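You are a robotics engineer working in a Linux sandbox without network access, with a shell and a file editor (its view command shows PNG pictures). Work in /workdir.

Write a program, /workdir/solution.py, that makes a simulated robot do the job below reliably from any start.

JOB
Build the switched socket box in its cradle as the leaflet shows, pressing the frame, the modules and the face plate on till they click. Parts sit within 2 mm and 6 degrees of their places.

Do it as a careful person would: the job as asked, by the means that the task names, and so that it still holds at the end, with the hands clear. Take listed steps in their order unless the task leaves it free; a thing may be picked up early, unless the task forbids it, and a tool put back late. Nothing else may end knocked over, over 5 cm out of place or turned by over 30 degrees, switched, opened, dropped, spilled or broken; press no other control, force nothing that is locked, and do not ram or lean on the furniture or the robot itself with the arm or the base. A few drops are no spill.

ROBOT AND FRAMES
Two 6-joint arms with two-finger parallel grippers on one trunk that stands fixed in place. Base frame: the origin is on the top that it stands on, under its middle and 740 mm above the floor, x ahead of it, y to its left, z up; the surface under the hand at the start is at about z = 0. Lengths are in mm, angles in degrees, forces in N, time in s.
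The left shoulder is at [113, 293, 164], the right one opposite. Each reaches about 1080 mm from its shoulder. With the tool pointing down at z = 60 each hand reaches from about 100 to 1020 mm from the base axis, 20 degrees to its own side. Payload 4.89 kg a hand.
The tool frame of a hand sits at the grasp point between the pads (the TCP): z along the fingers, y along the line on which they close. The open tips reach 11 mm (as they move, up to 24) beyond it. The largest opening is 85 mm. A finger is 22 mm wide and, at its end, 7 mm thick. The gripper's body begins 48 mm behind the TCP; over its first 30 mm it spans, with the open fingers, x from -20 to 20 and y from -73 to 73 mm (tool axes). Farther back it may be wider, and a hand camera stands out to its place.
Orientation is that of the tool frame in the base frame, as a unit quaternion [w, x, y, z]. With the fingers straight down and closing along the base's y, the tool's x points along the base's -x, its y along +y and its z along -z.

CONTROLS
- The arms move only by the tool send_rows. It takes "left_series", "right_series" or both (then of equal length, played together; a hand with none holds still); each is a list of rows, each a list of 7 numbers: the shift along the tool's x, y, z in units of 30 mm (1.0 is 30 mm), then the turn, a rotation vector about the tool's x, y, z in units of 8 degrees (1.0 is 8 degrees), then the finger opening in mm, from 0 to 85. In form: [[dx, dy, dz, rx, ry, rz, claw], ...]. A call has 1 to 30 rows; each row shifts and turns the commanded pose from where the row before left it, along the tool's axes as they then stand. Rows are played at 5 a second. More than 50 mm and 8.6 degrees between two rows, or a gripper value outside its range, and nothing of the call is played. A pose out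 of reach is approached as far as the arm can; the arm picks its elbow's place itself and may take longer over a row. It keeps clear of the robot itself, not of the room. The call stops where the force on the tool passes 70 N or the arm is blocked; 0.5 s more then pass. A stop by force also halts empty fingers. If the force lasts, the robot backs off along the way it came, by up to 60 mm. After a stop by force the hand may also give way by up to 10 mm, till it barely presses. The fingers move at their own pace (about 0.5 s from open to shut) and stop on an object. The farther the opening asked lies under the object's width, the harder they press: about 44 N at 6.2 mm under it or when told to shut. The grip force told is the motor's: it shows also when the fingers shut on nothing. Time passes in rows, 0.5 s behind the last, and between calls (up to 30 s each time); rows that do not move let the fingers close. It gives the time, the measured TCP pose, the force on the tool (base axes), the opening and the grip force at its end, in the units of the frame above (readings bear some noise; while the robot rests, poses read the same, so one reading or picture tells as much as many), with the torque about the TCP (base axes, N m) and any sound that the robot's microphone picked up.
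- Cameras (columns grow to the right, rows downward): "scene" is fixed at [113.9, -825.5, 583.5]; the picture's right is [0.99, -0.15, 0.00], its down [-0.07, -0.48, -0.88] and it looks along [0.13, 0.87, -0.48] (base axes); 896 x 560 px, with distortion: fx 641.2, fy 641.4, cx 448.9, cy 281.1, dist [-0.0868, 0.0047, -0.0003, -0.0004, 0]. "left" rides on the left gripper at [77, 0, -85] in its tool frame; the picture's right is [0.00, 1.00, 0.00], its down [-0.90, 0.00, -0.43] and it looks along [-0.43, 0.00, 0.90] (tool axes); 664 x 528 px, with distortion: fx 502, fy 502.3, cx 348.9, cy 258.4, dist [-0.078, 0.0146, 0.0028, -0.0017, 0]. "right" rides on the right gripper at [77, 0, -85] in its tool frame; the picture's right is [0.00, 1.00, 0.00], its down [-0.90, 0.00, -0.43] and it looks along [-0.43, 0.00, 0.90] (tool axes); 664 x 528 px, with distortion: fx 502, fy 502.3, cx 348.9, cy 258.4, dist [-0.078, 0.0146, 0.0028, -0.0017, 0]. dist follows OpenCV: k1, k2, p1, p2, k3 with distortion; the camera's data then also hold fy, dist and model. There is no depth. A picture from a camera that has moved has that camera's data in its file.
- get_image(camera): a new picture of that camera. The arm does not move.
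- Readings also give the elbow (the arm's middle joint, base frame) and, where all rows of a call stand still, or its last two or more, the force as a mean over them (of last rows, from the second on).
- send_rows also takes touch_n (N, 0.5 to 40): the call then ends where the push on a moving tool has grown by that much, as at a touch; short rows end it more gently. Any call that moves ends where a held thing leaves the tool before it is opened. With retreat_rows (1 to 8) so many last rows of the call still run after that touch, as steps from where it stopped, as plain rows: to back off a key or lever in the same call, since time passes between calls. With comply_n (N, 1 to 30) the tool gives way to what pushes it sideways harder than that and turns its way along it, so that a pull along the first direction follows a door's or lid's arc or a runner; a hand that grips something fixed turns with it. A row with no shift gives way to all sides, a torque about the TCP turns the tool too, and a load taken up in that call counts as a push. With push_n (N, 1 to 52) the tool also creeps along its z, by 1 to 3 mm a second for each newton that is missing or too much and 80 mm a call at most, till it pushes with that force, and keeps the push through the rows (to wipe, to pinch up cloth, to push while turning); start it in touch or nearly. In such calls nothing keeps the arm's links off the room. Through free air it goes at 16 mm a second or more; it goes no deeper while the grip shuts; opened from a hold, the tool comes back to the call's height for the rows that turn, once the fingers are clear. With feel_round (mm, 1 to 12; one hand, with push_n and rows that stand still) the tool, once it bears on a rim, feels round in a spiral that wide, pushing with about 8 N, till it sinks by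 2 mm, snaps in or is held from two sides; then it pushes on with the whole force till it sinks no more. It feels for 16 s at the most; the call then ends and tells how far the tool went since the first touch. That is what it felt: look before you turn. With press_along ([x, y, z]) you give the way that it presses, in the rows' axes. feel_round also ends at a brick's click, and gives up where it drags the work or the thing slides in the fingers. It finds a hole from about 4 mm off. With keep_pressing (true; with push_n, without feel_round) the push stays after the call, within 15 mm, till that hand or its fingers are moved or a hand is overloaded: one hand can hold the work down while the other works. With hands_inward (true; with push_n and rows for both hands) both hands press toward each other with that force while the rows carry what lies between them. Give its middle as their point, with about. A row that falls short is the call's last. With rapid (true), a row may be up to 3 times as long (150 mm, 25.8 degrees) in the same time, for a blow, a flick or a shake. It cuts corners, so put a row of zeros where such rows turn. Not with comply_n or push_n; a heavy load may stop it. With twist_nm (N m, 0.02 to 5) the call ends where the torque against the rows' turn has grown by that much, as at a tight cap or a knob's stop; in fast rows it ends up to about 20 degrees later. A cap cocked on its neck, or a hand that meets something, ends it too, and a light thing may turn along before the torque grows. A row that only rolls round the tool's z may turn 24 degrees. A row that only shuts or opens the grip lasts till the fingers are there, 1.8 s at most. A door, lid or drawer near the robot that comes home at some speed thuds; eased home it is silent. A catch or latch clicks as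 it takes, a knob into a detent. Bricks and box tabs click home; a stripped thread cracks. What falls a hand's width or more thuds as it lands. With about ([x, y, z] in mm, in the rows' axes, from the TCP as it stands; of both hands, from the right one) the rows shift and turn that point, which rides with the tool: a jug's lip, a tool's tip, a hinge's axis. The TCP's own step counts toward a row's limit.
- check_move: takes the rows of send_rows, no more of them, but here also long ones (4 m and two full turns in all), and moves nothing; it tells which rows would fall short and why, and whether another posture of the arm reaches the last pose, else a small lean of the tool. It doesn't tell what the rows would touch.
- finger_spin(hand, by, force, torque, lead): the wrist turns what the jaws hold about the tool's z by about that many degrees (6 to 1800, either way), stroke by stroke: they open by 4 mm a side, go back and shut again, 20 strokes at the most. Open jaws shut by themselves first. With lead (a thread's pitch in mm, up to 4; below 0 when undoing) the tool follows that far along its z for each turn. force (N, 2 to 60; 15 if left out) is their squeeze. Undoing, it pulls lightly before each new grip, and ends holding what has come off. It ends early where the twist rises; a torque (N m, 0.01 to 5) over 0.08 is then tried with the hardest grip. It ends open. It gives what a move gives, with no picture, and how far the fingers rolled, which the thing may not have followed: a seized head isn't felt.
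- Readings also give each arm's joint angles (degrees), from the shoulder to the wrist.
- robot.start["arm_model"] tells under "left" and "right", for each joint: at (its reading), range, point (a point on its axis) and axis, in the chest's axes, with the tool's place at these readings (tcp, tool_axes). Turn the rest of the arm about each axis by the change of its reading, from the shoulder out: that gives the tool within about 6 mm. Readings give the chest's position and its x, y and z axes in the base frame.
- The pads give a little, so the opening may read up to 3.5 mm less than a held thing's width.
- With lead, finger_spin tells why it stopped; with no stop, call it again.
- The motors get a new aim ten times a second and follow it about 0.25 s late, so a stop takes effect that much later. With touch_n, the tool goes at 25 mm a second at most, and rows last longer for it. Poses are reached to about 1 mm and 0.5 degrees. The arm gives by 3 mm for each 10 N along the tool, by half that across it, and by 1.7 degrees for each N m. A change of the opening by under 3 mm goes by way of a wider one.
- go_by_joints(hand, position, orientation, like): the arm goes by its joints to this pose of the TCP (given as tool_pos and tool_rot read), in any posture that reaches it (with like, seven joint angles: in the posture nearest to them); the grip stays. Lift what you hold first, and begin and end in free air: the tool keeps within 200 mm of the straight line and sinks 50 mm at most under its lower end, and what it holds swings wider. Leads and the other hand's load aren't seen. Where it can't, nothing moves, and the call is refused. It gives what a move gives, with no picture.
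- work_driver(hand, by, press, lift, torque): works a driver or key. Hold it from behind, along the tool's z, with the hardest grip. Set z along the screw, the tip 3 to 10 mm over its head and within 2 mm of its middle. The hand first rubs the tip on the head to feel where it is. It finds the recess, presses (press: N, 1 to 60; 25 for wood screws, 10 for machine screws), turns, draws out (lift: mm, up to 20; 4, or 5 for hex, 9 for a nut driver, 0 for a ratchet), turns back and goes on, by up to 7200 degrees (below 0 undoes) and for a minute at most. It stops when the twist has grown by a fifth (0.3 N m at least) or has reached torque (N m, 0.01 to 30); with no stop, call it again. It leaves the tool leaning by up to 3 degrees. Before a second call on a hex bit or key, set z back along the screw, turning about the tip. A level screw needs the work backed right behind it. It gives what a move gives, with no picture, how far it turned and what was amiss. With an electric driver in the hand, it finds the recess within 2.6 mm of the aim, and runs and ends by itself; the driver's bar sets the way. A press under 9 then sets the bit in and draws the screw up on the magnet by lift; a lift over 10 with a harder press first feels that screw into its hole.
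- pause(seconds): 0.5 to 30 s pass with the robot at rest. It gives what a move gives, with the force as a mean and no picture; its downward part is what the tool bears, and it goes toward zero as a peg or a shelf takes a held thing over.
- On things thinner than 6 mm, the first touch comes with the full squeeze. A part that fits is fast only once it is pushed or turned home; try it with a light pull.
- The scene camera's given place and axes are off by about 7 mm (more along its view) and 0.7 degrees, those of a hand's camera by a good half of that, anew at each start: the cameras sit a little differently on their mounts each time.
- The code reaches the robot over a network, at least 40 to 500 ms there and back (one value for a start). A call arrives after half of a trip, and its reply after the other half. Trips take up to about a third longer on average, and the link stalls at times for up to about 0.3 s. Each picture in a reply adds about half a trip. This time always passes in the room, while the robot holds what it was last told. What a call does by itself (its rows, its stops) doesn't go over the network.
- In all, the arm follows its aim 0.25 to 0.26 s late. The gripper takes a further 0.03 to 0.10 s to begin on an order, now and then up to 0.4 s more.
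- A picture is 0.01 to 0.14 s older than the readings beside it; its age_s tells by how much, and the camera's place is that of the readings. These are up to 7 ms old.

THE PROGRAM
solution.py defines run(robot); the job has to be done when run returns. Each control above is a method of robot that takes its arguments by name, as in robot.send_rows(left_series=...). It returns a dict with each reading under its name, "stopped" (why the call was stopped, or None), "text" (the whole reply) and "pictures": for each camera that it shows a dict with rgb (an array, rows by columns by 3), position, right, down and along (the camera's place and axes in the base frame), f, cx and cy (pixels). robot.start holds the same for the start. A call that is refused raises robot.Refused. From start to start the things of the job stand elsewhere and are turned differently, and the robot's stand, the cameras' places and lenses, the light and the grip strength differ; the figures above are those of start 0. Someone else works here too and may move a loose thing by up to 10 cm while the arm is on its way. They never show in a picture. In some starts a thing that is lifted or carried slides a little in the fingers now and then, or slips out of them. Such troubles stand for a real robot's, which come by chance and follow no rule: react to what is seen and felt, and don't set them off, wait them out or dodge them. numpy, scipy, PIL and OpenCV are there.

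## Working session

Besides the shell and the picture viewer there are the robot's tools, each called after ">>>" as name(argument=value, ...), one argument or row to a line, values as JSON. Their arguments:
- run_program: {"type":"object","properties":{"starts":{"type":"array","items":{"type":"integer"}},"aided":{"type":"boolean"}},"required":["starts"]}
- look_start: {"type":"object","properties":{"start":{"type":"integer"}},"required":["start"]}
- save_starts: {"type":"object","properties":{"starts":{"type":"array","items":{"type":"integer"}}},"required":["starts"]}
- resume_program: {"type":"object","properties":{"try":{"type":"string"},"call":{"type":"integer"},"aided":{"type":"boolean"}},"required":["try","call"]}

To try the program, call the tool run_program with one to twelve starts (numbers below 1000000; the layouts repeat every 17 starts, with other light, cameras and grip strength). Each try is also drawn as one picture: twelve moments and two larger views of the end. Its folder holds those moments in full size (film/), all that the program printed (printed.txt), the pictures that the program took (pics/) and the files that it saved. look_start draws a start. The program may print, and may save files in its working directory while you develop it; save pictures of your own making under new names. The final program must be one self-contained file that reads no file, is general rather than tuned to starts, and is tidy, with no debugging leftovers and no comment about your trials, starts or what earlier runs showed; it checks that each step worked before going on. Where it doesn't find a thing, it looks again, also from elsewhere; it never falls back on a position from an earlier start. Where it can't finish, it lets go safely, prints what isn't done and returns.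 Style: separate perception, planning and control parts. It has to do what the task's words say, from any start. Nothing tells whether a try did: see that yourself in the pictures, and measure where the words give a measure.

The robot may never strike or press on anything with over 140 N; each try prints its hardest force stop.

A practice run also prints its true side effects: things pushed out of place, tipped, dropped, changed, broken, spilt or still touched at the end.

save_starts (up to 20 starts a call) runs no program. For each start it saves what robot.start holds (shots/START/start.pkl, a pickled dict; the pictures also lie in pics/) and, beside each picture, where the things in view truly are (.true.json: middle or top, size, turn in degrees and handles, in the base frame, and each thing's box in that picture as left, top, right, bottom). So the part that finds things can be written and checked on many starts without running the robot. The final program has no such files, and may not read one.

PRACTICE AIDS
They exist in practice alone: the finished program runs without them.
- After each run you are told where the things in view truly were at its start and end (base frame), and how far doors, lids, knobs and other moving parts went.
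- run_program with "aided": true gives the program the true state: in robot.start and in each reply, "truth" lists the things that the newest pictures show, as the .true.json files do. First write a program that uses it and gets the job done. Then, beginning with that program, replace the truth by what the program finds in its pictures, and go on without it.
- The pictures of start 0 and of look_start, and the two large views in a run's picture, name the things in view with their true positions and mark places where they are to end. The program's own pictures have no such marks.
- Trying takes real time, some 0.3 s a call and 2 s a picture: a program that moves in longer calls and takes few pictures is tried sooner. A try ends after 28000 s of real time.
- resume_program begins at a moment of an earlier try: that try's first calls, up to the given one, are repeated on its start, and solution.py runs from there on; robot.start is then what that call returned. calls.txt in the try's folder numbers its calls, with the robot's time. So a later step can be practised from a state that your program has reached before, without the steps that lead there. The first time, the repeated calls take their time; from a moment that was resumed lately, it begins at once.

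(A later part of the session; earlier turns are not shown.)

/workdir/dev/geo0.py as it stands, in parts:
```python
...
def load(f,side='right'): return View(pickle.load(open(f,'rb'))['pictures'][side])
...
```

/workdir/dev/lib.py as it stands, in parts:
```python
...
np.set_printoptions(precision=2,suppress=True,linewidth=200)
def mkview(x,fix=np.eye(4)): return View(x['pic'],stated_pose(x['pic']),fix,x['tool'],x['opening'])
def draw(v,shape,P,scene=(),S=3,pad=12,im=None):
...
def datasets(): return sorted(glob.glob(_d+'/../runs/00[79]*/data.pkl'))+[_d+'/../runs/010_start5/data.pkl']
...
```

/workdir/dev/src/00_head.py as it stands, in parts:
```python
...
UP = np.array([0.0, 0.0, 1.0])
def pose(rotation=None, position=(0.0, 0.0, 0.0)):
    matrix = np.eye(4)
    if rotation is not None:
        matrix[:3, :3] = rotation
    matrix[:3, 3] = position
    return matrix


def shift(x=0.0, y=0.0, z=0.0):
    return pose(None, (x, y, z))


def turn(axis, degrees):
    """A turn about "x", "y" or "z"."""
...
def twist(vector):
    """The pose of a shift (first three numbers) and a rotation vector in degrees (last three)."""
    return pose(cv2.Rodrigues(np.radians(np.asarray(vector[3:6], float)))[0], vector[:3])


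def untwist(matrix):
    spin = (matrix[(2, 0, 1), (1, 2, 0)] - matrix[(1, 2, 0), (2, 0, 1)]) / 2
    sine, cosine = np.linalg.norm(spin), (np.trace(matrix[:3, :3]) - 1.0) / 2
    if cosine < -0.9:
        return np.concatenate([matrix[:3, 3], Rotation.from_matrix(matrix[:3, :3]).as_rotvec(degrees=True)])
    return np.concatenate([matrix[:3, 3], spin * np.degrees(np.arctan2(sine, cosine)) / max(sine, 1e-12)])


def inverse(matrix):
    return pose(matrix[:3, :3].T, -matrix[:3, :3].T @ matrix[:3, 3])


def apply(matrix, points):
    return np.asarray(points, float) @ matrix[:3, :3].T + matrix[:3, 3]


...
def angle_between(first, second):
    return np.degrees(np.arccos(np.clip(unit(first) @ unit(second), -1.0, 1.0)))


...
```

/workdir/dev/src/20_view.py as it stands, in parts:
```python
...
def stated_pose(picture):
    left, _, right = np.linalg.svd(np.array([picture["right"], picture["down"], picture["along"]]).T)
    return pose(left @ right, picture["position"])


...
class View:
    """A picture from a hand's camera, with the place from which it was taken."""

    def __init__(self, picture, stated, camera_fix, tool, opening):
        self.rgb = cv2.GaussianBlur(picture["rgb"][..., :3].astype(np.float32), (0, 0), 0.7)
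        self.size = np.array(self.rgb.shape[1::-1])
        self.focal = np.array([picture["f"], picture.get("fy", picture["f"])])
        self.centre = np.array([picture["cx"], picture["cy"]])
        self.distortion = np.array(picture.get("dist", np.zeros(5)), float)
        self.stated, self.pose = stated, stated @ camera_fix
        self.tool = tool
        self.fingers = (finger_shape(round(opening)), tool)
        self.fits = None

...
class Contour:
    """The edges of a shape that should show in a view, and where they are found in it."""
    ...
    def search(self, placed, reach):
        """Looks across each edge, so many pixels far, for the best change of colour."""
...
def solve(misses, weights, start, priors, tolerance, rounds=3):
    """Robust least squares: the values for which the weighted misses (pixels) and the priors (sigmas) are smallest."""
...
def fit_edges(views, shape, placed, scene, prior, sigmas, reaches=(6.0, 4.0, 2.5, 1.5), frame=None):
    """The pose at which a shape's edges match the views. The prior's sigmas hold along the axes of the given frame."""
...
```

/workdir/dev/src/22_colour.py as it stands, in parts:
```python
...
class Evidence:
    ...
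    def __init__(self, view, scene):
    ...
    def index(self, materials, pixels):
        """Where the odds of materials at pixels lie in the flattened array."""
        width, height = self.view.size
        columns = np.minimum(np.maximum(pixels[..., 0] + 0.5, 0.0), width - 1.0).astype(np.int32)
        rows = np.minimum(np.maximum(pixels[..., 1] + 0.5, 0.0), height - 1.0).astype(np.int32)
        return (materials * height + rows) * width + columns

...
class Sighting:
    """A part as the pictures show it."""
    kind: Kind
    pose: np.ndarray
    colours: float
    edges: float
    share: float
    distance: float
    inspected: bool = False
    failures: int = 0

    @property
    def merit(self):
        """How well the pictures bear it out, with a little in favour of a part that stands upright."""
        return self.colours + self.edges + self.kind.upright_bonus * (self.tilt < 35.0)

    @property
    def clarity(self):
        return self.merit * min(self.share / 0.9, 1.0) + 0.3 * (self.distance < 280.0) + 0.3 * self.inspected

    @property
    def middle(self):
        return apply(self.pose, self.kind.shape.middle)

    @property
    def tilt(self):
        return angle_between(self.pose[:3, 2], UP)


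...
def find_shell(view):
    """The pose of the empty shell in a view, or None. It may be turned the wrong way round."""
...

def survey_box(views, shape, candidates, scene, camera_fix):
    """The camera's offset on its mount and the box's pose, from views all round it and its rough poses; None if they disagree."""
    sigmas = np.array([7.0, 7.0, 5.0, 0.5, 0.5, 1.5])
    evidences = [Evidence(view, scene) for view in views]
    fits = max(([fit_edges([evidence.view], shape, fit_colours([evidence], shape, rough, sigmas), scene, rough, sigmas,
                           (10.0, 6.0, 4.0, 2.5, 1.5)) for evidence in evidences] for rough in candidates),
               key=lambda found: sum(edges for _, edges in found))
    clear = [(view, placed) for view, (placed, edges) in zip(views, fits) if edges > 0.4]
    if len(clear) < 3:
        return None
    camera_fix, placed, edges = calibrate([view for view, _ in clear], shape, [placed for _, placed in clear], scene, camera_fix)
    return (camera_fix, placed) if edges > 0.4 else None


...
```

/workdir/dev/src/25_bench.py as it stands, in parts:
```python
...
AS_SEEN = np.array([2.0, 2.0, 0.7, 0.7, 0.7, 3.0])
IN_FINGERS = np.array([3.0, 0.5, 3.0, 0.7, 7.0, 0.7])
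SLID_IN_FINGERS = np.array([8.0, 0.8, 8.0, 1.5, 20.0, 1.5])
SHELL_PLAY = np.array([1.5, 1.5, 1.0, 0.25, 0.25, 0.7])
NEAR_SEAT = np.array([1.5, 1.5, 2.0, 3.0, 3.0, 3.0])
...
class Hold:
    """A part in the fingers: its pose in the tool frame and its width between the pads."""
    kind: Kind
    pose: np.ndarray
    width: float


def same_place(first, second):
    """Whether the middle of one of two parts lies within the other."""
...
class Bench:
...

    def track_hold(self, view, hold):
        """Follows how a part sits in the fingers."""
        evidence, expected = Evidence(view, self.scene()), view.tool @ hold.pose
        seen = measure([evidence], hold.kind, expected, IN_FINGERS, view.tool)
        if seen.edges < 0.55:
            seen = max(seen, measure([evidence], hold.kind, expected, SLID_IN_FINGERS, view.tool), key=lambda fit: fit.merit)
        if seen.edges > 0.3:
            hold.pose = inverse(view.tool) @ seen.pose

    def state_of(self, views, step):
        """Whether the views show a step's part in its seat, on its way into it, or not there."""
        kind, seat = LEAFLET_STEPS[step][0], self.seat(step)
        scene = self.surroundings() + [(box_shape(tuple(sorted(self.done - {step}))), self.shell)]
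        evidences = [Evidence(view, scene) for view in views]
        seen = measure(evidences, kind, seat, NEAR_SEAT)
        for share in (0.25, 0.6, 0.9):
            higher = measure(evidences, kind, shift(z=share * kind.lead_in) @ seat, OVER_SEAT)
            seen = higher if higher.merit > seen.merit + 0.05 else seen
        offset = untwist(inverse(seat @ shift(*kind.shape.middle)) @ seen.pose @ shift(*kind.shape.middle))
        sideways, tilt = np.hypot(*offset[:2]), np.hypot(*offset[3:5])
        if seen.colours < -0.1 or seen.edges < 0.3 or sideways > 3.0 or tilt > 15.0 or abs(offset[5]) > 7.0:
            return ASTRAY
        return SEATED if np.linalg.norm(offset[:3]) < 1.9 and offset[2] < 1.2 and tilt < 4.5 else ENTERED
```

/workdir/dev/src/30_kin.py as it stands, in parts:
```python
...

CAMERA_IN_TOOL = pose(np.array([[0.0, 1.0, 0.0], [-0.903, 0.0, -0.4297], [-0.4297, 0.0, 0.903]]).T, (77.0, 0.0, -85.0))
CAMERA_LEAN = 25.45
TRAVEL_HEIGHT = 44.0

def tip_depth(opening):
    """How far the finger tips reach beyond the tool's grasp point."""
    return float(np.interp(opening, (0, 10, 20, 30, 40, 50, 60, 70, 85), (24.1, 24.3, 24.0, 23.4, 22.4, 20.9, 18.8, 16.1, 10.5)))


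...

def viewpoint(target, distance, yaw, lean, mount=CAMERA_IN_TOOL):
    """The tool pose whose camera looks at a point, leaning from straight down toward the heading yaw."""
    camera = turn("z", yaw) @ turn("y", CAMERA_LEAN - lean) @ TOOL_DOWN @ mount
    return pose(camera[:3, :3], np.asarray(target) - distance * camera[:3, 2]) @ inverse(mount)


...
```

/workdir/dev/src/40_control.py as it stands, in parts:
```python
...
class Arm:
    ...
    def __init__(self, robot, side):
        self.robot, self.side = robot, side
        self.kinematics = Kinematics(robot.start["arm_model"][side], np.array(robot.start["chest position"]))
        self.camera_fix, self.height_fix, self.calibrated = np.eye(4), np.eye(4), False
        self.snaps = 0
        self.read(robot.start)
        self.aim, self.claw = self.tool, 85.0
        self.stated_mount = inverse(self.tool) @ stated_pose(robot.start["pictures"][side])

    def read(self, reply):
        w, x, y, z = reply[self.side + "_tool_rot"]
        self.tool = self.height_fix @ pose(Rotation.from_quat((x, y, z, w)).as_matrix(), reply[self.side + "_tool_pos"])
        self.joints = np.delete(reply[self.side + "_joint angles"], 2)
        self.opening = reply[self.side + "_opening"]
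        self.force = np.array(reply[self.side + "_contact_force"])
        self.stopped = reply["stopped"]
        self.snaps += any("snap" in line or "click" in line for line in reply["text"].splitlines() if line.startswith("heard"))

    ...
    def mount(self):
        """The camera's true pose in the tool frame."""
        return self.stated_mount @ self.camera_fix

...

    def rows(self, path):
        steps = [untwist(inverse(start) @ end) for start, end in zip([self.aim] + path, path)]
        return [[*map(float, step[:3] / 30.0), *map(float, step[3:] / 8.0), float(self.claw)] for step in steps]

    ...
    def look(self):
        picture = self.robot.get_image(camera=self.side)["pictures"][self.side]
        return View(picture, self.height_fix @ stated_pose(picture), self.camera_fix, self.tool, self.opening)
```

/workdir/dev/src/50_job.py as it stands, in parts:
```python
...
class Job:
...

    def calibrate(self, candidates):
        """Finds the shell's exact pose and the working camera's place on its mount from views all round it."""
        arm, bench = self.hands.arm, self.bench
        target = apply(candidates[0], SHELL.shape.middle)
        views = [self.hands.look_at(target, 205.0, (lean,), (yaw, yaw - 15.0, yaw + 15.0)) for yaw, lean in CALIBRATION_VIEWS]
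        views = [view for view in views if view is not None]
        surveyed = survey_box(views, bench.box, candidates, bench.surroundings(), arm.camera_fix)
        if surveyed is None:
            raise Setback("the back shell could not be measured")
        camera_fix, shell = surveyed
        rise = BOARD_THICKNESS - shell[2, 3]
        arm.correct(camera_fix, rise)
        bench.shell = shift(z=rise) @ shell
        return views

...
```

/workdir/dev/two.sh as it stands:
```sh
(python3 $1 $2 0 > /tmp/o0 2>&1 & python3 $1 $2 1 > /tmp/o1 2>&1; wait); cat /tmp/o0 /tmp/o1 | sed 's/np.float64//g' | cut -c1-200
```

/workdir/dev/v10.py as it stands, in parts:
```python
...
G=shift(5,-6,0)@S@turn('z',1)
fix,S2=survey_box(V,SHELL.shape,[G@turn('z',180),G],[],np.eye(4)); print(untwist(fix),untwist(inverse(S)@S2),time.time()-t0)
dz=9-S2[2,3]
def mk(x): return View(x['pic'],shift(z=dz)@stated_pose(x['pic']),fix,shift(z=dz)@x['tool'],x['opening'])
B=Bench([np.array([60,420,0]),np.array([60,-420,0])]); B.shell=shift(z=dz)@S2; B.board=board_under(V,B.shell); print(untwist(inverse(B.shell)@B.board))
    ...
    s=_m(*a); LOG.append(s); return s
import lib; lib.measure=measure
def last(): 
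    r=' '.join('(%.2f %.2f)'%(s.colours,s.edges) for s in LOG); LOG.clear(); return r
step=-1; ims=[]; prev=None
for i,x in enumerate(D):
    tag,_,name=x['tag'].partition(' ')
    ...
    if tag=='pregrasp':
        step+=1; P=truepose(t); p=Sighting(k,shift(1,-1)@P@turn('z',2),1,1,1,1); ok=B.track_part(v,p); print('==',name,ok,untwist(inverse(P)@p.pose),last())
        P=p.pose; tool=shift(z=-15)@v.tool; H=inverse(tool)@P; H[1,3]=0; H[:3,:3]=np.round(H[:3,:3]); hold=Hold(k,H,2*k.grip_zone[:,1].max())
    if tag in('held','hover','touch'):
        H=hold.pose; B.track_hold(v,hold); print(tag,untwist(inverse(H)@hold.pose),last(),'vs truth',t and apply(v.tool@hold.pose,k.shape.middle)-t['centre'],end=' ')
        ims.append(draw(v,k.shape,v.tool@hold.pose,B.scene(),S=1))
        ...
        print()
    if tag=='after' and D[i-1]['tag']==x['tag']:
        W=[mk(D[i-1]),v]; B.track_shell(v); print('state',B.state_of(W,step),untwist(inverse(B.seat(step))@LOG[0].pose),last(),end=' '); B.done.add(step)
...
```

View /tmp/a.png

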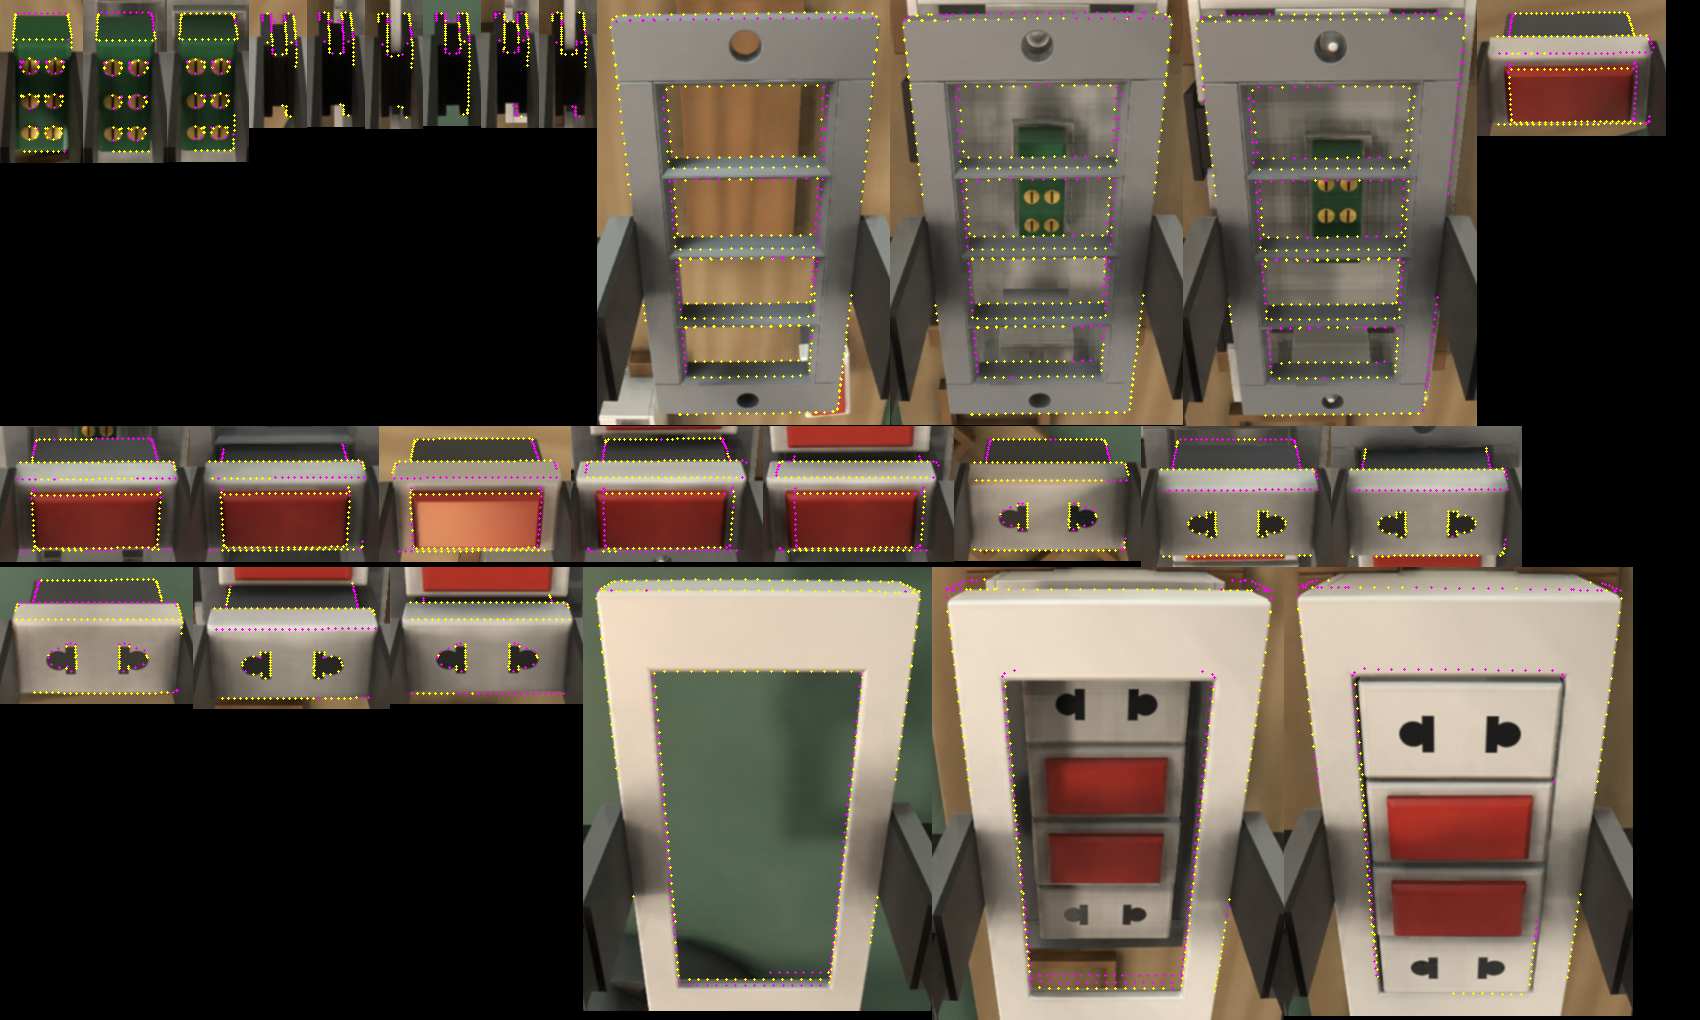

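```bash
cd /workdir/dev; cat > sub.py <<'E'
def sub(f,a,b):
    f='/workdir/dev/src/'+f if not f.startswith('/') else f
    import glob; f=glob.glob(f+'*')[0]
    s=open(f).read(); assert s.count(a)==1,(f,a,s.count(a)); open(f,'w').write(s.replace(a,b))
def between(f,a,b,new):
    import glob; f=glob.glob('/workdir/dev/src/'+f+'*')[0]
    s=open(f).read(); assert s.count(a)==1,(f,a,s.count(a)); i=s.index(a); j=s.index(b,i+len(a)) if b else len(s)
    open(f,'w').write(s[:i]+new+s[j:])
E
python3 - <<'E'
from sub import *
between('25','    def track_hold','    def state_of','''    def track_hold(self, view, hold):
        """Follows how a part sits in the fingers: as it was taken or last seen, unless it has clearly slid."""
        shape, scene, expected = hold.kind.shape, self.scene(), view.tool @ hold.pose
        sigmas, reaches = (STILL_IN_FINGERS, (2.0, 1.5)) if hold.seen else (AS_TAKEN, (6.0, 4.0, 2.5, 1.5))
        placed, edges = fit_edges([view], shape, expected, scene, expected, sigmas, reaches, view.tool)
        pads = view.tool @ shift(z=tip_depth(hold.width) - 4.0)
        starts = [pads @ shift(x, 0.0, z) @ turn("y", pitch) @ inverse(pads) @ expected for x, z, pitch in SLIDES]
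        slid, quality = max((fit_edges([view], shape, start, scene, expected, SLID_IN_FINGERS, (7.0, 3.0, 1.5), view.tool)
                             for start in starts), key=lambda fit: fit[1])
        if quality > edges + 0.12:
            placed, edges = slid, quality
        if edges > 0.3:
            hold.pose, hold.seen = inverse(view.tool) @ placed, True

''')
between('25','IN_FINGERS = np.array([3.0','SHELL_PLAY','''AS_TAKEN = np.array([1.2, 1.2, 0.5, 0.4, 0.8, 0.5])
STILL_IN_FINGERS = np.array([0.15, 0.15, 0.1, 0.1, 0.2, 0.1])
SLID_IN_FINGERS = np.array([3.0, 0.7, 3.0, 0.7, 6.0, 0.7])
SLIDES = [(0.0, 0.0, 0.0), (0.0, 3.0, 0.0), (0.0, 6.0, 0.0), (3.0, 0.0, 0.0), (-3.0, 0.0, 0.0), (0.0, 1.5, 8.0), (0.0, 1.5, -8.0)]
''')
sub('25','''    width: float

''','''    width: float
    seen: bool = False

''')
sub('/workdir/dev/v10.py',"import lib; lib.measure=measure","""import lib; lib.measure=measure
_f=fit_edges; FL=[]
def fe(*a):
    r=_f(*a); FL.append(round(r[1],2)); return r
lib.fit_edges=fe""")
sub('/workdir/dev/v10.py',"H=hold.pose; B.track_hold(v,hold); print(tag,untwist(inverse(H)@hold.pose),last(),'vs truth',t and apply(v.tool@hold.pose,k.shape.middle)-t['centre'],end=' ')","H=hold.pose; FL.clear(); B.track_hold(v,hold); print(tag,untwist(inverse(H)@hold.pose),FL[0],max(FL[1:]),round(time.time()-t0,1),end=' ')")
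sub('/workdir/dev/v10.py',"    if tag=='after' and","    if 0 and tag=='after' and")
sub('/workdir/dev/v10.py',"        step+=1;","        B.done=set(range(step+1)); step+=1;")
E
python3 v10.py
```

```text
[-2.39  3.03  0.78  0.44  0.18  0.12] [ 1.54 -0.53 -0.07 -0.03  0.01  0.1 ] 3.8339719772338867
[-0.  0.  0.  0.  0.  0.]
== green terminal block True [-1.54 -0.04  0.08 -0.   -0.04  0.69] (0.65 0.69)
held [-0.33 -0.03 -0.2   0.02 -0.08 -0.1 ] 0.68 0.72 0.3 
hover [ 1.85 -0.55  0.87 -0.03  1.96  0.08] 0.17 0.63 0.3 shell True [ 0.12 -0.48  0.02  0.01 -0.09  0.17] to seat [-3.   -1.6  12.15 -0.06  1.89 -0.12]
touch [ 1.53 -0.18 -1.5  -0.01 -0.47 -0.11] 0.53 0.76 0.3 shell True [ 0.   -0.15  0.23 -0.   -0.08 -0.13] to seat [-1.13 -0.45  1.88 -0.08  1.51 -0.1 ]
== black cord entry True [ 0.85 -1.1   0.23  0.16  0.03  0.44] (0.84 0.74)
held [ 0.2  -1.29  0.05 -0.06 -0.05  0.06] 0.62 0.65 0.2 
hover [-0.01  0.15 -0.   -0.01  0.   -0.01] 0.48 0.59 0.2 shell True [ 0.03  0.97  0.07  0.08 -0.05 -0.  ] to seat [-0.22 -1.36 21.09 -0.28  0.16 -0.24]
touch [ 0.    0.13  0.   -0.    0.01 -0.01] 0.51 0.61 0.2 shell True [ 0.24 -0.85 -0.02  0.01 -0.12 -0.02] to seat [-1.1  -0.41  0.58 -0.29  0.29 -0.23]
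== black cord entry True [-1.15  1.42  0.26 -0.03 -0.03 -0.18] (0.83 0.80)
held [0. 0. 0. 0. 0. 0.] 0.3 0.34 0.2 
hover [-0.25  0.64 -0.01  0.04 -0.01  0.11] 0.58 0.61 0.2 shell True [-0.35 -0.33  0.07 -0.07  0.07 -0.14] to seat [-0.2   0.38 21.16 -0.11  0.2  -0.02]
touch [-0.15  0.49  0.03  0.23 -0.49  0.26] 0.26 0.67 0.2 shell True [ 0.52 -0.27  0.04 -0.13  0.13  0.04] to seat [-0.06 -0.03 -0.25 -0.14  0.64  0.28]
== grey mounting frame True [ 1.54 -0.73 -0.16  0.05 -0.14  0.1 ] (0.88 0.78)
held [-0.59 -0.78  0.28  0.13 -0.04  0.6 ] 0.64 0.64 0.4 
hover [ 0.25  0.03  0.03  0.01  0.04 -0.01] 0.68 0.69 0.4 shell True [-0.08  0.18 -0.15 -0.    0.01  0.22] to seat [-0.7   0.48 11.49  0.18  0.06  0.36]
touch [-0.02  0.01  0.05  0.01 -0.09  0.03] 0.62 0.63 0.5 shell True [-0.87  0.06  0.17 -0.07 -0.06 -0.17] to seat [ 0.18 -0.04 -0.24  0.35 -0.06  0.56]
== red switch module True [ 0.36 -2.03 -0.48  0.15 -0.67  0.36] (0.84 0.73)
held [ 0.49 -0.92 -2.21 -0.12 -2.49  0.23] 0.45 0.66 0.2 
hover [ 1.42  0.39  0.37 -0.06 -0.09  0.09] 0.08 0.61 0.2 shell True [ 0.87  1.06 -0.3  -0.06  0.07  0.  ] to seat [ 1.28  0.17 20.52  0.24 -2.46  0.24]
touch [ 0.09 -0.06  0.02  0.01 -0.01 -0.01] 0.7 0.74 0.2 shell True [-0.03 -0.12  1.56  0.13 -0.03 -0.01] to seat [ 1.53 -0.31  7.78  0.05 -2.36  0.41]
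== red switch module True [ 0.62  1.43 -0.35 -0.28 -0.42 -0.26] (0.76 0.80)
held [-0.12  1.22  0.09 -0.16 -0.82  0.18] 0.64 0.7 0.2 
hover [ 2.63 -0.19 -1.11  0.12 -1.32 -0.19] 0.16 0.58 0.2 shell True [ 0.18 -0.11 -1.32 -0.17 -0.05  0.02] to seat [ 1.61  0.83 20.28  0.34 -2.18 -0.25]
touch [-0.35  0.   -0.11  0.01 -0.14 -0.01] 0.7 0.7 0.2 shell True [-0.6   0.05 -0.1  -0.11 -0.06 -0.08] to seat [ 2.03  2.21  9.56  0.46 -2.09 -0.19]
== outlet module True [-1.54 -0.8  -0.43  0.1   0.81  0.26] (0.87 0.70)
held [ 2.81 -0.8  -2.58  0.37 -2.4   0.03] 0.54 0.72 0.2 
hover [ 3.06  0.1  -0.67 -0.04  0.34  0.1 ] 0.13 0.61 0.2 shell True [-0.02 -0.3  -0.21 -0.02  0.11  0.19] to seat [ 2.34  0.47 20.67  1.08 -1.9  -0.23]
touch [-0.02  0.01 -0.01 -0.    0.    0.  ] 0.63 0.71 0.3 shell True [ 0.16  0.14 -0.24 -0.01  0.05 -0.02] to seat [ 1.6   0.11  9.87  1.09 -1.95 -0.21]
== outlet module True [-0.49 -1.78 -0.44  0.07 -0.48  0.35] (0.92 0.65)
held [ 2.58 -1.21 -1.46  0.36 -1.16  0.09] 0.31 0.53 0.3 
hover [ 1.12  0.59  0.92 -0.   -0.56  0.  ] 0.12 0.67 0.3 shell True [ 0.47  0.27  0.45 -0.1  -0.04 -0.11] to seat [ 0.44 -0.17 20.41  0.99 -1.5   0.02]
touch [ 0.14  0.16  0.04 -0.02  0.05  0.01] 0.74 0.7 0.3 shell True [-0.2  -0.1   0.32 -0.06 -0.06 -0.04] to seat [ 1.59  0.39  8.69  1.02 -1.39  0.07]
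== face plate True [ 1.14  0.34 -0.4   0.04  0.03  0.05] (0.93 0.87)
held [ 0.31  0.03  0.02  0.21  0.31 -0.13] 0.75 0.75 0.4 
hover [-0.31 -0.62 -0.5   0.47  0.04  0.13] 0.35 0.66 0.4 shell True [-0.24 -0.57 -0.74 -0.05  0.05  0.12] to seat [-0.84  0.1  20.77  1.5   0.35  0.03]
touch [-0.05 -0.02  0.08 -0.    0.1   0.06] 0.67 0.74 0.7 shell True [-0.36 -0.14 -0.03  0.11 -0.13  0.06] to seat [-0.06  0.07 -0.72  1.31  0.66  0.02]
```

```bash
cd /workdir/dev; cat > v11.py <<'E'
from lib import *
D=pickle.load(open(datasets()[-1],'rb'))
for x in D[:44]: print(x['tag'][:14].ljust(15),untwist(inverse(CAMERA_IN_TOOL)@inverse(x['tool'])@stated_pose(x['pic'])),x['pic']['age_s'])
for s in range(4):
    d=pickle.load(open(f'../shots/{s}/start.pkl','rb'))
    for side in('left','right'):
        w,x,y,z=d[side+'_tool_rot']; T=pose(Rotation.from_quat((x,y,z,w)).as_matrix(),d[side+'_tool_pos'])
        print(s,side,untwist(inverse(CAMERA_IN_TOOL)@inverse(T)@stated_pose(d['pictures'][side])))
E
python3 v11.py
```

```text
shell           [-0.43  1.2   1.39 -0.04  0.03 -0.01] 0.053
shell           [-0.48  0.71  1.77 -0.    0.07 -0.04] 0.031
shell           [-1.58 -0.87  0.72 -0.14  0.07  0.08] 0.048
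shell           [-1.59 -0.78  1.1  -0.19  0.04 -0.03] 0.023
shell           [-0.19 -1.75 -0.09 -0.1   0.01  0.03] 0.021
look green ter  [-1.58 -0.64  0.7  -0.07 -0.01  0.03] 0.041
look green ter  [-1.58 -0.64  0.7  -0.08  0.    0.01] 0.04
pregrasp green  [ 0.23 -1.98  0.19 -0.15 -0.04 -0.01] 0.041
held green ter  [ 0.37 -1.89  0.31 -0.15 -0.09  0.03] 0.048
hover green te  [-0.71  1.03  1.59 -0.05  0.09 -0.05] 0.021
touch green te  [-0.81  1.08  1.5  -0.04  0.07 -0.04] 0.049
pressed green   [-0.92  1.05  1.5  -0.08  0.17  0.03] 0.025
after green te  [-1.82 -0.78  0.54 -0.06  0.07 -0.01] 0.032
after green te  [-0.68  0.99  2.02  0.03  0.03  0.03] 0.048
look black cor  [-1.32 -0.77  0.6  -0.11 -0.01  0.03] 0.052
look black cor  [-1.48 -0.55  0.53  0.    0.02 -0.06] 0.038
pregrasp black  [-1.25  1.19  1.36  0.05  0.08 -0.01] 0.038
held black cor  [-1.07  1.09  0.99 -0.1   0.06 -0.02] 0.049
hover black co  [-0.55  1.23  1.36 -0.02  0.03  0.11] 0.037
touch black co  [-0.45  1.29  1.72  0.01  0.04  0.12] 0.045
pressed black   [-0.37  1.24  1.59 -0.04 -0.08  0.05] 0.037
after black co  [-1.77 -0.69  0.51 -0.1  -0.02 -0.04] 0.043
after black co  [-0.78  0.85  1.64 -0.01  0.12  0.01] 0.05
look black cor  [-1.48 -0.74  0.61 -0.01  0.02  0.03] 0.033
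look black cor  [-1.48 -0.83  0.57 -0.01  0.    0.05] 0.052
pregrasp black  [-1.39  0.65  1.34  0.02  0.01 -0.02] 0.043
held black cor  [-1.56  0.82  1.47 -0.04  0.08  0.04] 0.041
hover black co  [-0.63  1.3   1.28  0.1   0.09 -0.01] 0.047
touch black co  [-0.61  1.37  1.54  0.02 -0.02  0.05] 0.032
pressed black   [-0.67  1.37  1.31  0.    0.05 -0.03] 0.052
after black co  [-1.6  -0.74  0.39 -0.11  0.05  0.01] 0.039
after black co  [-0.87  0.58  1.8  -0.08  0.14  0.03] 0.032
look grey moun  [-1.67 -0.72  0.72 -0.04  0.02 -0.02] 0.052
look grey moun  [-1.67 -0.68  0.63 -0.05  0.01 -0.01] 0.024
pregrasp grey   [-0.58  1.03  1.69  0.03  0.11  0.01] 0.03
held grey moun  [-0.47  1.07  1.37 -0.   -0.01  0.12] 0.047
hover grey mou  [-0.72  1.21  1.68 -0.05  0.09  0.05] 0.025
touch grey mou  [-0.6   1.23  1.46 -0.04  0.01  0.05] 0.034
pressed grey m  [-0.83  1.42  1.41 -0.    0.   -0.06] 0.025
after grey mou  [-1.54 -0.73  0.89 -0.16 -0.04  0.03] 0.051
after grey mou  [-0.32  0.76  1.83  0.01  0.02  0.07] 0.032
look red switc  [-1.52 -0.96  0.61 -0.12  0.07  0.01] 0.042
look red switc  [-1.42 -0.96  0.61 -0.13  0.05  0.02] 0.051
pregrasp red s  [-1.66 -0.17  1.05 -0.11  0.   -0.02] 0.034
0 left [-0.4  -1.74  0.17 -0.01 -0.12  0.02]
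0 right [-0.7  -0.02 -0.89 -0.   -0.12  0.03]
1 left [ 1.3  -0.93  0.55 -0.01 -0.04  0.08]
1 right [ 0.3  -0.19 -0.76  0.01 -0.07  0.06]
2 left [-0.1  -1.66 -0.01 -0.15  0.02 -0.04]
2 right [-0.6  -1.36 -0.87 -0.13  0.06 -0.02]
3 left [-0.4   0.97  1.46 -0.12 -0.01 -0.02]
3 right [-0.1   0.94  0.12 -0.09 -0.02  0.01]
```

```bash
cd /workdir/dev; cat > v12.py <<'E'
from lib import *
from scipy.optimize import least_squares
for f in datasets():
  D=pickle.load(open(f,'rb'))
  for side in('left','right'):
    X=[x for x in D if x['side']==side]
    if len(X)<8: continue
    def res(p,n):
        Bm=twist(np.r_[p[6:9],p[9:12]*(n>1)]*(n>0))
        return np.concatenate([untwist(inverse(Bm@x['tool']@CAMERA_IN_TOOL@twist(p[:6]))@stated_pose(x['pic']))*[1,1,1,2,2,2] for x in X])
    out=[]
    for n in range(3):
        r=least_squares(res,np.zeros(12),args=(n,)); out.append(r.fun.reshape(-1,6).std(0)[:3])
        if n==1: p1=r.x
    print(f[-18:-9],side,len(X),*out,'|',p1[:9],r.x[6:])
E
python3 v12.py
```

```text
7_start17 left 15 [1.48 0.84 0.39] [0.14 0.13 0.11] [0.12 0.11 0.12] | [-0.01 -0.1   0.74 -0.06 -0.02  0.02  1.51 -1.21 -0.26] [ 1.46 -1.51 -0.34 -0.02  0.01  0.04]
7_start17 right 21 [0.63 0.68 0.36] [0.15 0.16 0.18] [0.15 0.15 0.18] | [ 0.02 -0.14  0.83 -0.03 -0.02  0.02  0.93 -0.14  1.77] [ 0.99 -0.25  1.76 -0.   -0.    0.02]
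7_start27 left 14 [1.04 1.16 0.51] [0.16 0.13 0.11] [0.15 0.14 0.12] | [-0.01 -0.11  0.49 -0.03  0.03 -0.01  1.66 -0.37 -0.45] [ 1.77 -0.32 -0.55  0.   -0.03 -0.01]
7_start27 right 17 [0.6  0.49 0.29] [0.15 0.12 0.15] [0.16 0.11 0.15] | [-0.07  0.04  0.15 -0.04 -0.01 -0.02  0.76  0.33  1.  ] [ 0.86  0.35  0.96 -0.02 -0.03 -0.02]
9_start18 right 17 [0.57 0.7  0.25] [0.14 0.16 0.12] [0.12 0.16 0.12] | [ 0.05 -0.16  0.88 -0.05  0.   -0.03  0.57 -0.64  1.73] [ 0.73 -0.72  1.56  0.02 -0.02  0.03]
9_start21 left 8 [1.26 0.8  0.57] [0.09 0.19 0.11] [0.15 0.2  0.14] | [-0.01  0.07  0.35 -0.04 -0.02 -0.03  1.1   1.19 -0.57] [ 0.84  1.14 -0.27  0.    0.06  0.01]
9_start21 right 19 [0.58 0.55 0.29] [0.13 0.21 0.17] [0.14 0.19 0.21] | [ 0.01  0.02  0.24 -0.    0.02 -0.02  0.08  0.84  0.92] [-0.15  0.93  1.28 -0.01  0.05 -0.03]
9_start23 left 21 [1.29 1.29 0.67] [0.17 0.14 0.13] [0.15 0.14 0.13] | [-0.06 -0.09  0.59 -0.02  0.06 -0.15 -1.36 -1.56 -0.42] [-1.54 -1.68 -0.31 -0.    0.03  0.02]
9_start23 right 15 [0.79 0.62 0.22] [0.2  0.19 0.14] [0.18 0.18 0.13] | [ 0.02 -0.1   0.63 -0.04  0.05 -0.12 -0.13 -0.97  1.64] [-0.28 -0.99  1.88 -0.01  0.04 -0.01]
9_start26 left 19 [1.01 1.03 0.37] [0.16 0.16 0.16] [0.16 0.16 0.17] | [ 0.05  0.03  0.41 -0.01 -0.03  0.04  1.15  0.98 -0.43] [ 0.97  0.95 -0.17  0.01  0.03  0.02]
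9_start26 right 17 [0.58 0.4  0.31] [0.23 0.17 0.17] [0.23 0.17 0.14] | [-0.07 -0.22  0.87 -0.06  0.01  0.05  0.14  0.69  1.57] [-0.06  0.98  1.51  0.04  0.04 -0.03]
9_start28 right 17 [0.61 0.58 0.19] [0.11 0.14 0.15] [0.12 0.12 0.12] | [ 0.01 -0.13  0.62 -0.05  0.01  0.01  0.54 -0.67  1.56] [ 0.43 -0.41  1.4   0.04  0.02 -0.02]
9_start29 left 15 [0.73 1.03 0.46] [0.14 0.15 0.12] [0.15 0.15 0.12] | [ 0.08 -0.03  0.43 -0.06  0.02 -0.03 -0.51 -1.3  -0.39] [-0.48 -1.32 -0.44 -0.   -0.01  0.  ]
9_start29 right 20 [0.5  0.45 0.29] [0.16 0.18 0.17] [0.15 0.16 0.16] | [ 0.02 -0.09  0.53 -0.04  0.01 -0.06  0.24 -0.62  1.1 ] [ 0.24 -0.43  1.07 -0.01  0.   -0.05]
9_start32 left 15 [1.02 0.98 0.5 ] [0.17 0.2  0.16] [0.16 0.19 0.17] | [-0.04  0.01  0.51 -0.03 -0.03 -0.05 -1.28 -0.94 -0.43] [-1.61 -1.13 -0.11  0.    0.07  0.05]
9_start32 right 21 [0.63 0.61 0.26] [0.15 0.15 0.18] [0.2  0.14 0.19] | [ 0.02  0.12  0.42 -0.01  0.03 -0.01 -0.2  -0.83  1.08] [-0.41 -0.71  1.25  0.    0.05 -0.02]
9_start33 right 14 [0.66 0.67 0.32] [0.2  0.22 0.18] [0.19 0.22 0.18] | [-0.06  0.01  0.33 -0.02 -0.04  0.11 -0.49 -0.72  1.23] [-0.38 -0.85  1.19 -0.02 -0.03  0.01]
9_start44 right 19 [0.59 0.65 0.4 ] [0.19 0.14 0.17] [0.19 0.14 0.18] | [ 0.03 -0.06  0.43 -0.04 -0.05  0.04 -0.71  0.55  1.28] [-0.55  0.54  1.15  0.   -0.04  0.  ]
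10_start5 left 86 [0.69 1.03 0.55] [0.16 0.17 0.16] [0.16 0.17 0.16] | [ 0.01  0.05  0.34 -0.05  0.03  0.01 -0.62 -1.61 -0.58] [-0.53 -1.64 -0.73 -0.   -0.03  0.01]
```

```bash
cd /workdir/dev; python3 - <<'E'
from sub import *
sub('20','def __init__(self, picture, stated, camera_fix, tool, opening):','def __init__(self, picture, tool, mount, opening):')
sub('20','''        self.stated, self.pose = stated, stated @ camera_fix
        self.tool = tool
''','''        self.tool, self.pose = tool, tool @ mount
''')
between('20','def calibrate(',None,'''def calibrate(views, shape, poses, scene, mount):
    """The camera's true pose in the tool frame and a shape's pose, from views of it and its pose as each view shows it."""
    placed, values = poses[0], np.zeros(12)
    sigmas = np.array([5.0, 5.0, 5.0, 0.5, 0.5, 0.5, 20.0, 20.0, 20.0, 2.0, 2.0, 10.0])
    for tolerance in (30.0, 8.0, 2.0, 1.0, 0.7):
        contours = [Contour(view, shape, seen, scene) for view, seen in zip(views, poses)]
        for contour, seen in zip(contours, poses):
            contour.search(seen, 2.0)

        def misses(vector):
            camera, moved = mount @ twist(vector[:6]), placed @ twist(vector[6:])
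            return np.concatenate([contour.misses(inverse(contour.view.tool @ camera) @ moved) for contour in contours])

        weights = np.concatenate([contour.weights for contour in contours])
        values = solve(misses, weights, values, lambda vector: vector / sigmas, tolerance)
    return mount @ twist(values[:6]), placed @ twist(values[6:]), float((weights * (np.abs(misses(values)) < 1.0)).mean())
''')
import glob
f=glob.glob('src/22*')[0]; s=open(f).read().replace('camera_fix','mount').replace("The camera's offset on its mount and the box's pose","The camera's pose in the tool frame and the box's pose"); open(f,'w').write(s)
sub('40','''        self.camera_fix, self.height_fix, self.calibrated = np.eye(4), np.eye(4), False
''','')
sub('40','''        self.stated_mount = inverse(self.tool) @ stated_pose(robot.start["pictures"][side])
''','''        self.mount, self.calibrated = inverse(self.tool) @ stated_pose(robot.start["pictures"][side]), False
''')
sub('40','self.height_fix @ pose(','pose(')
between('40','    @property\n    def mount','    def rows','')
sub('40','''        picture = self.robot.get_image(camera=self.side)["pictures"][self.side]
        return View(picture, self.height_fix @ stated_pose(picture), self.camera_fix, self.tool, self.opening)''','''        return View(self.robot.get_image(camera=self.side)["pictures"][self.side], self.tool, self.mount, self.opening)''')
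sub('50','arm.camera_fix)','arm.mount)')
between('50','        camera_fix, shell = surveyed','        return views','''        (arm.mount, bench.shell), arm.calibrated = surveyed, True
''')
between('30','CAMERA_IN_TOOL = ','TRAVEL_HEIGHT','')
sub('30','lean, mount=CAMERA_IN_TOOL):','lean, mount):')
sub('30','turn("y", CAMERA_LEAN - lean)','turn("y", angle_between(mount[:3, 2], UP) - lean)')
sub('/workdir/dev/lib.py',"def mkview(x,fix=np.eye(4)): return View(x['pic'],stated_pose(x['pic']),fix,x['tool'],x['opening'])","CAMERA_IN_TOOL = pose(np.array([[0.0, 1.0, 0.0], [-0.903, 0.0, -0.4297], [-0.4297, 0.0, 0.903]]).T, (77.0, 0.0, -85.0))\ndef mkview(x,mount=CAMERA_IN_TOOL): return View(x['pic'],x['tool'],mount,x['opening'])")
f='/workdir/dev/v10.py'
sub(f,"[],np.eye(4)); print(untwist(fix),","[],CAMERA_IN_TOOL); print(untwist(inverse(CAMERA_IN_TOOL)@fix),")
sub(f,"dz=9-S2[2,3]","dz=0")
sub(f,"return View(x['pic'],shift(z=dz)@stated_pose(x['pic']),fix,shift(z=dz)@x['tool'],x['opening'])","return mkview(x,fix)")
E
python3 v10.py
cat > v13.py <<'E'
from lib import *
out={}
for f in datasets()[int(sys.argv[2])::2]:
  D=pickle.load(open(f,'rb'))
  sh=[t for x in D for t in x['truth'] if t['name']=='socket back shell'][0]; S=shift(*sh['centre'][:2],9)@turn('z',-90)
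  for side in('left','right'):
    V=[mkview(x) for x in D if x['side']==side and x['tag']=='shell']
    if len(V)<3: continue
    G=[find_shell(mkview(x)) for x in D if x['side']==side and x['tag']=='survey']; G=[g for g in G if g is not None]
    print(f[-18:-9],side,len(V),[ (g[:3,3]-S[:3,3]).round() for g in G],end=' ')
    G=G[0] if G else shift(5,-6,0)@S
    r=survey_box(V,SHELL.shape,[G@turn('z',180),G],[],CAMERA_IN_TOOL); print(untwist(inverse(CAMERA_IN_TOOL)@r[0]),untwist(inverse(S)@r[1])); out[f,side]=r
pickle.dump(out,open('cal%s.pkl'%sys.argv[2],'wb'))
E
sh two.sh v13.py x
```

```text
[-2.08  2.78  1.01  0.31  0.1   0.42] [ 0.13 -0.17  0.6   0.03 -0.15 -0.23] 4.782976150512695
[0. 0. 0. 0. 0. 0.]
== green terminal block True [ 0.27 -0.12  0.31  0.01 -0.15  0.34] (0.65 0.70)
held [-0.38 -0.09 -0.17  0.04 -0.18 -0.15] 0.63 0.71 0.5 
hover [ 0.01 -0.    0.   -0.    0.02  0.  ] 0.61 0.66 0.5 shell True [-0.03 -0.34  0.15 -0.01 -0.03  0.11] to seat [-1.49 -1.62 10.8  -0.07 -0.06  0.14]
touch [ 0.03  0.05 -0.    0.    0.   -0.01] 0.66 0.7 0.4 shell True [ 0.   -0.01  0.14 -0.01 -0.08 -0.12] to seat [-1.09 -0.38  2.16 -0.06  0.02  0.25]
== black cord entry True [-0.15 -0.01  0.21  0.17 -0.08  0.11] (0.84 0.74)
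held [-0.12 -0.27  0.03 -0.1  -0.12  0.1 ] 0.59 0.65 0.3 
hover [ 0.13 -0.06  0.26 -0.39 -1.06  0.01] 0.53 0.66 0.3 shell True [ 0.18  0.77 -0.05  0.07 -0.06  0.14] to seat [ 0.2  -1.09 20.86 -0.74 -0.87  0.05]
touch [-0.   -0.06  0.   -0.    0.    0.01] 0.69 0.73 0.4 shell True [ 0.08 -0.93  0.24  0.02 -0.11 -0.01] to seat [-0.56 -0.25  0.09 -0.76 -0.76  0.07]
== black cord entry True [-0.7  -0.01  0.26 -0.07  0.07 -0.53] (0.84 0.80)
held [ 0.19  0.15 -0.03  0.11  0.06  0.02] 0.52 0.57 0.4 
hover [-0. -0.  0.  0.  0.  0.] 0.57 0.61 0.4 shell True [ 0.14 -0.03 -0.38 -0.06  0.06 -0.24] to seat [ 0.23  0.4  20.76 -0.24  0.23  0.21]
touch [ 0.73  0.26  0.81  0.32 -0.34  0.38] 0.44 0.66 0.4 shell True [ 0.12 -0.05  0.23 -0.09  0.12  0.12] to seat [-0.19 -0.06 -0.05 -0.38  0.53  0.55]
== grey mounting frame True [ 0.11 -0.39  0.7   0.02 -0.31 -0.25] (0.89 0.78)
held [-0.61 -0.22  0.    0.14 -0.15  0.41] 0.65 0.65 0.6 
hover [ 0.01  0.04  0.03  0.01  0.   -0.04] 0.69 0.7 0.6 shell True [-0.29 -0.15 -0.1   0.    0.02  0.19] to seat [-0.61  0.56 11.5   0.13  0.01  0.4 ]
touch [-0.03  0.05  0.02  0.01 -0.04  0.  ] 0.61 0.64 0.8 shell True [-0.79  0.17  0.14 -0.08 -0.06 -0.17] to seat [ 0.17 -0.06 -0.23  0.31 -0.05  0.57]
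== red switch module True [ 0.16 -0.35  0.02  0.2  -0.8   0.03] (0.85 0.80)
held [ 0.46 -0.07 -1.65  0.09 -2.54 -0.04] 0.57 0.72 0.4 
hover [ 0.01 -0.   -0.   -0.   -0.03  0.  ] 0.6 0.6 0.4 shell True [ 0.91  0.76 -0.01 -0.06  0.04 -0.1 ] to seat [ 1.34  0.25 20.34  0.45 -2.31  0.26]
touch [ 0.04 -0.01  0.02  0.   -0.05  0.  ] 0.7 0.72 0.3 shell True [-0.23 -0.01  1.63  0.13 -0.01  0.16] to seat [ 1.71 -0.28  7.52  0.24 -2.27  0.26]
== red switch module True [-0.13  0.14  0.26 -0.19 -0.56 -0.54] (0.76 0.80)
held [-0.22 -0.16  0.12 -0.09 -0.66 -0.03] 0.61 0.72 0.3 
hover [-0.06  0.   -0.03 -0.   -0.1  -0.01] 0.66 0.71 0.4 shell True [ 0.06  0.12 -1.57 -0.18 -0.05 -0.08] to seat [ 0.07 -0.94 21.26  0.23 -0.68  0.02]
touch [ 0.02  0.01 -0.    0.01 -0.06 -0.02] 0.8 0.88 0.4 shell True [-0.09  0.21 -0.26 -0.12 -0.03 -0.08] to seat [ 0.31  0.26 10.83  0.36 -0.55  0.08]
== outlet module True [-0.24  0.2  -0.13  0.17  0.93 -0.1 ] (0.87 0.71)
held [ 2.87  0.06 -2.2   0.32 -2.55 -0.25] 0.55 0.69 0.4 
hover [ 0.03 -0.01 -0.    0.    0.   -0.  ] 0.61 0.6 0.4 shell True [ 0.01 -0.49  0.05 -0.01  0.11  0.23] to seat [ 2.11  0.44 21.2   1.02 -2.3  -0.37]
touch [-0.01  0.   -0.01  0.    0.02 -0.  ] 0.62 0.73 0.3 shell True [-0.03  0.12  0.05 -0.01  0.04 -0.01] to seat [ 1.56  0.09 10.11  1.03 -2.32 -0.36]
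== outlet module True [-0.32 -0.2  -0.13  0.02 -0.58 -0.04] (0.92 0.67)
held [ 0.94  0.09  0.03  0.21  0.6  -0.23] 0.56 0.57 0.3 
hover [ 0.77  0.02  0.15  0.1  -2.49 -0.02] 0.56 0.68 0.3 shell True [ 0.38  0.61  0.26 -0.12 -0.05 -0.18] to seat [ 0.41 -0.21 20.48  0.89 -1.54 -0.02]
touch [ 0.07  0.01  0.02 -0.   -0.01  0.  ] 0.72 0.7 0.3 shell True [-0.26 -0.37  0.11 -0.06 -0.07 -0.02] to seat [ 1.53  0.46  8.96  0.95 -1.48  0.01]
== face plate True [-0.73 -0.18  0.36  0.1  -0.1  -0.24] (0.93 0.87)
held [ 0.19 -0.16 -0.26  0.26  0.19 -0.42] 0.75 0.76 0.6 
hover [-0.01 -0.01 -0.03  0.01  0.01 -0.01] 0.63 0.64 0.5 shell True [-0.06 -0.71 -0.49 -0.04  0.06  0.08] to seat [-0.86 -0.02 20.83  1.03  0.3  -0.07]
touch [ 0.    0.07  0.04 -0.   -0.01  0.05] 0.74 0.74 0.9 shell True [-0.35  0.   -0.4   0.08 -0.15  0.04] to seat [-0.07 -0.12 -0.33  0.87  0.51 -0.06]
7_start17 left 6 [array([6., 2., 3.]), array([6., 2., 1.])] [-8.64  1.49  3.31 -0.03  0.54 -0.56] [-0.1   0.08 -0.7   0.15  0.14  0.78]
7_start17 right 6 [array([-0., -1.,  6.]), array([-0.,  0., -9.]), array([-0.,  1., -8.])] [ 1.18 -0.75 -9.05 -0.15 -0.16  0.04] [-0.14 -0.08 -0.14 -0.01  0.13 -0.03]
9_start18 right 6 [array([ 2.,  3., -4.]), array([ 2.,  2., -3.]), array([244.,  64.,   3.])] [ 0.28 -2.4  -4.03 -0.11  0.37 -0.23] [-0.2  -0.22  0.15 -0.08  0.07  0.2 ]
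9_start23 left 6 [array([-7.,  0.,  5.]), array([-5., -2., -7.]), array([-4., -3., -6.])] [ 1.45 -2.89 -7.63 -0.16  0.41 -0.51] [-0.3   0.03 -0.17 -0.04  0.08  0.16]
9_start23 right 6 [array([ 3., -2.,  4.]), array([3., 1., 2.])] [ 2.02  4.48  3.1   0.42  0.17 -0.01] [-0.23  0.04  0.15  0.01  0.03  0.07]
9_start28 right 6 [array([-3., -4.,  2.]), array([-4., -4.,  4.]), array([238.,  53.,   2.])] [-2.95  0.78  3.41 -0.36 -0.15  0.02] [-0.13 -0.12 -0.06  0.01  0.11 -0.21]
9_start32 left 6 [array([-3., -2., -0.]), array([-5., -3.,  1.])] [ 0.89 -3.35  0.64  0.02  0.51  0.26] [ 0.11 -0.14 -0.72 -0.07  0.09  0.27]
9_start32 right 6 [array([ 2.,  3., -6.]), array([ 1.,  2., -6.]), array([260.,  63.,  -1.])] [-1.4  -1.71 -5.74 -0.01  0.39 -0.27] [-0.12 -0.01  0.23  0.01  0.01 -0.16]
9_start44 right 6 [array([-0., -2.,  8.]), array([-0., -2.,  8.])] [-1.41  1.    8.99  0.02  0.23  0.15] [-0.19  0.    0.01 -0.    0.01 -0.16]
7_start27 left 6 [array([1., 3., 4.]), array([1., 3., 5.])] [-1.15  2.26  4.84 -0.06  0.01  0.14] [ 0.01 -0.01  0.07 -0.07 -0.07 -0.09]
7_start27 right 6 [array([-2.,  4.,  8.]), array([-3.,  4.,  7.])] [-0.73 -2.69  6.65  0.32 -0.39  0.18] [-0.06 -0.08  0.15  0.01 -0.02 -0.36]
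9_start21 right 6 [array([-0.,  1., -0.]), array([ 0.,  1., -2.]), array([-1., 14.,  1.])] [ 0.3   1.09 -2.03  0.22  0.03  0.01] [-0.2  -0.13  0.09  0.    0.06  0.11]
9_start26 left 6 [array([-1.,  1.,  2.]), array([-1.,  1.,  1.])] [-0.55  1.66  0.51  0.3  -0.04  0.44] [ 0.12  0.09  0.25  0.   -0.21 -0.55]
9_start26 right 6 [array([-1., -2., -3.]), array([-1., -1., -3.])] [-3.36  1.03 -3.67 -0.06  0.49 -0.04] [-0.1   0.06  0.17  0.08  0.01  0.33]
9_start29 left 6 [array([-3., -7.,  4.]), array([-3., -2.,  3.]), array([ -4., -12.,   2.])] [ 0.77 -1.13  2.76  0.18  0.23  0.68] [-0.06 -0.14 -0.1  -0.07 -0.04 -0.55]
9_start29 right 6 [array([ 3., -4., -2.]), array([ 2., -3., -2.])] [ 1.35  4.63 -1.35  0.08 -0.04  0.52] [ 0.16  0.05  0.12  0.15 -0.07 -0.71]
9_start33 right 6 [array([-0., -9.,  1.]), array([1., 4., 2.])] [ 0.75  4.07  1.49 -0.63 -0.13  0.1 ] [-0.08 -0.19  0.32 -0.05 -0.02  0.15]
10_start5 left 5 [] [-2.08  2.78  1.01  0.31  0.1   0.42] [ 0.13 -0.17  0.6   0.03 -0.15 -0.23]
```

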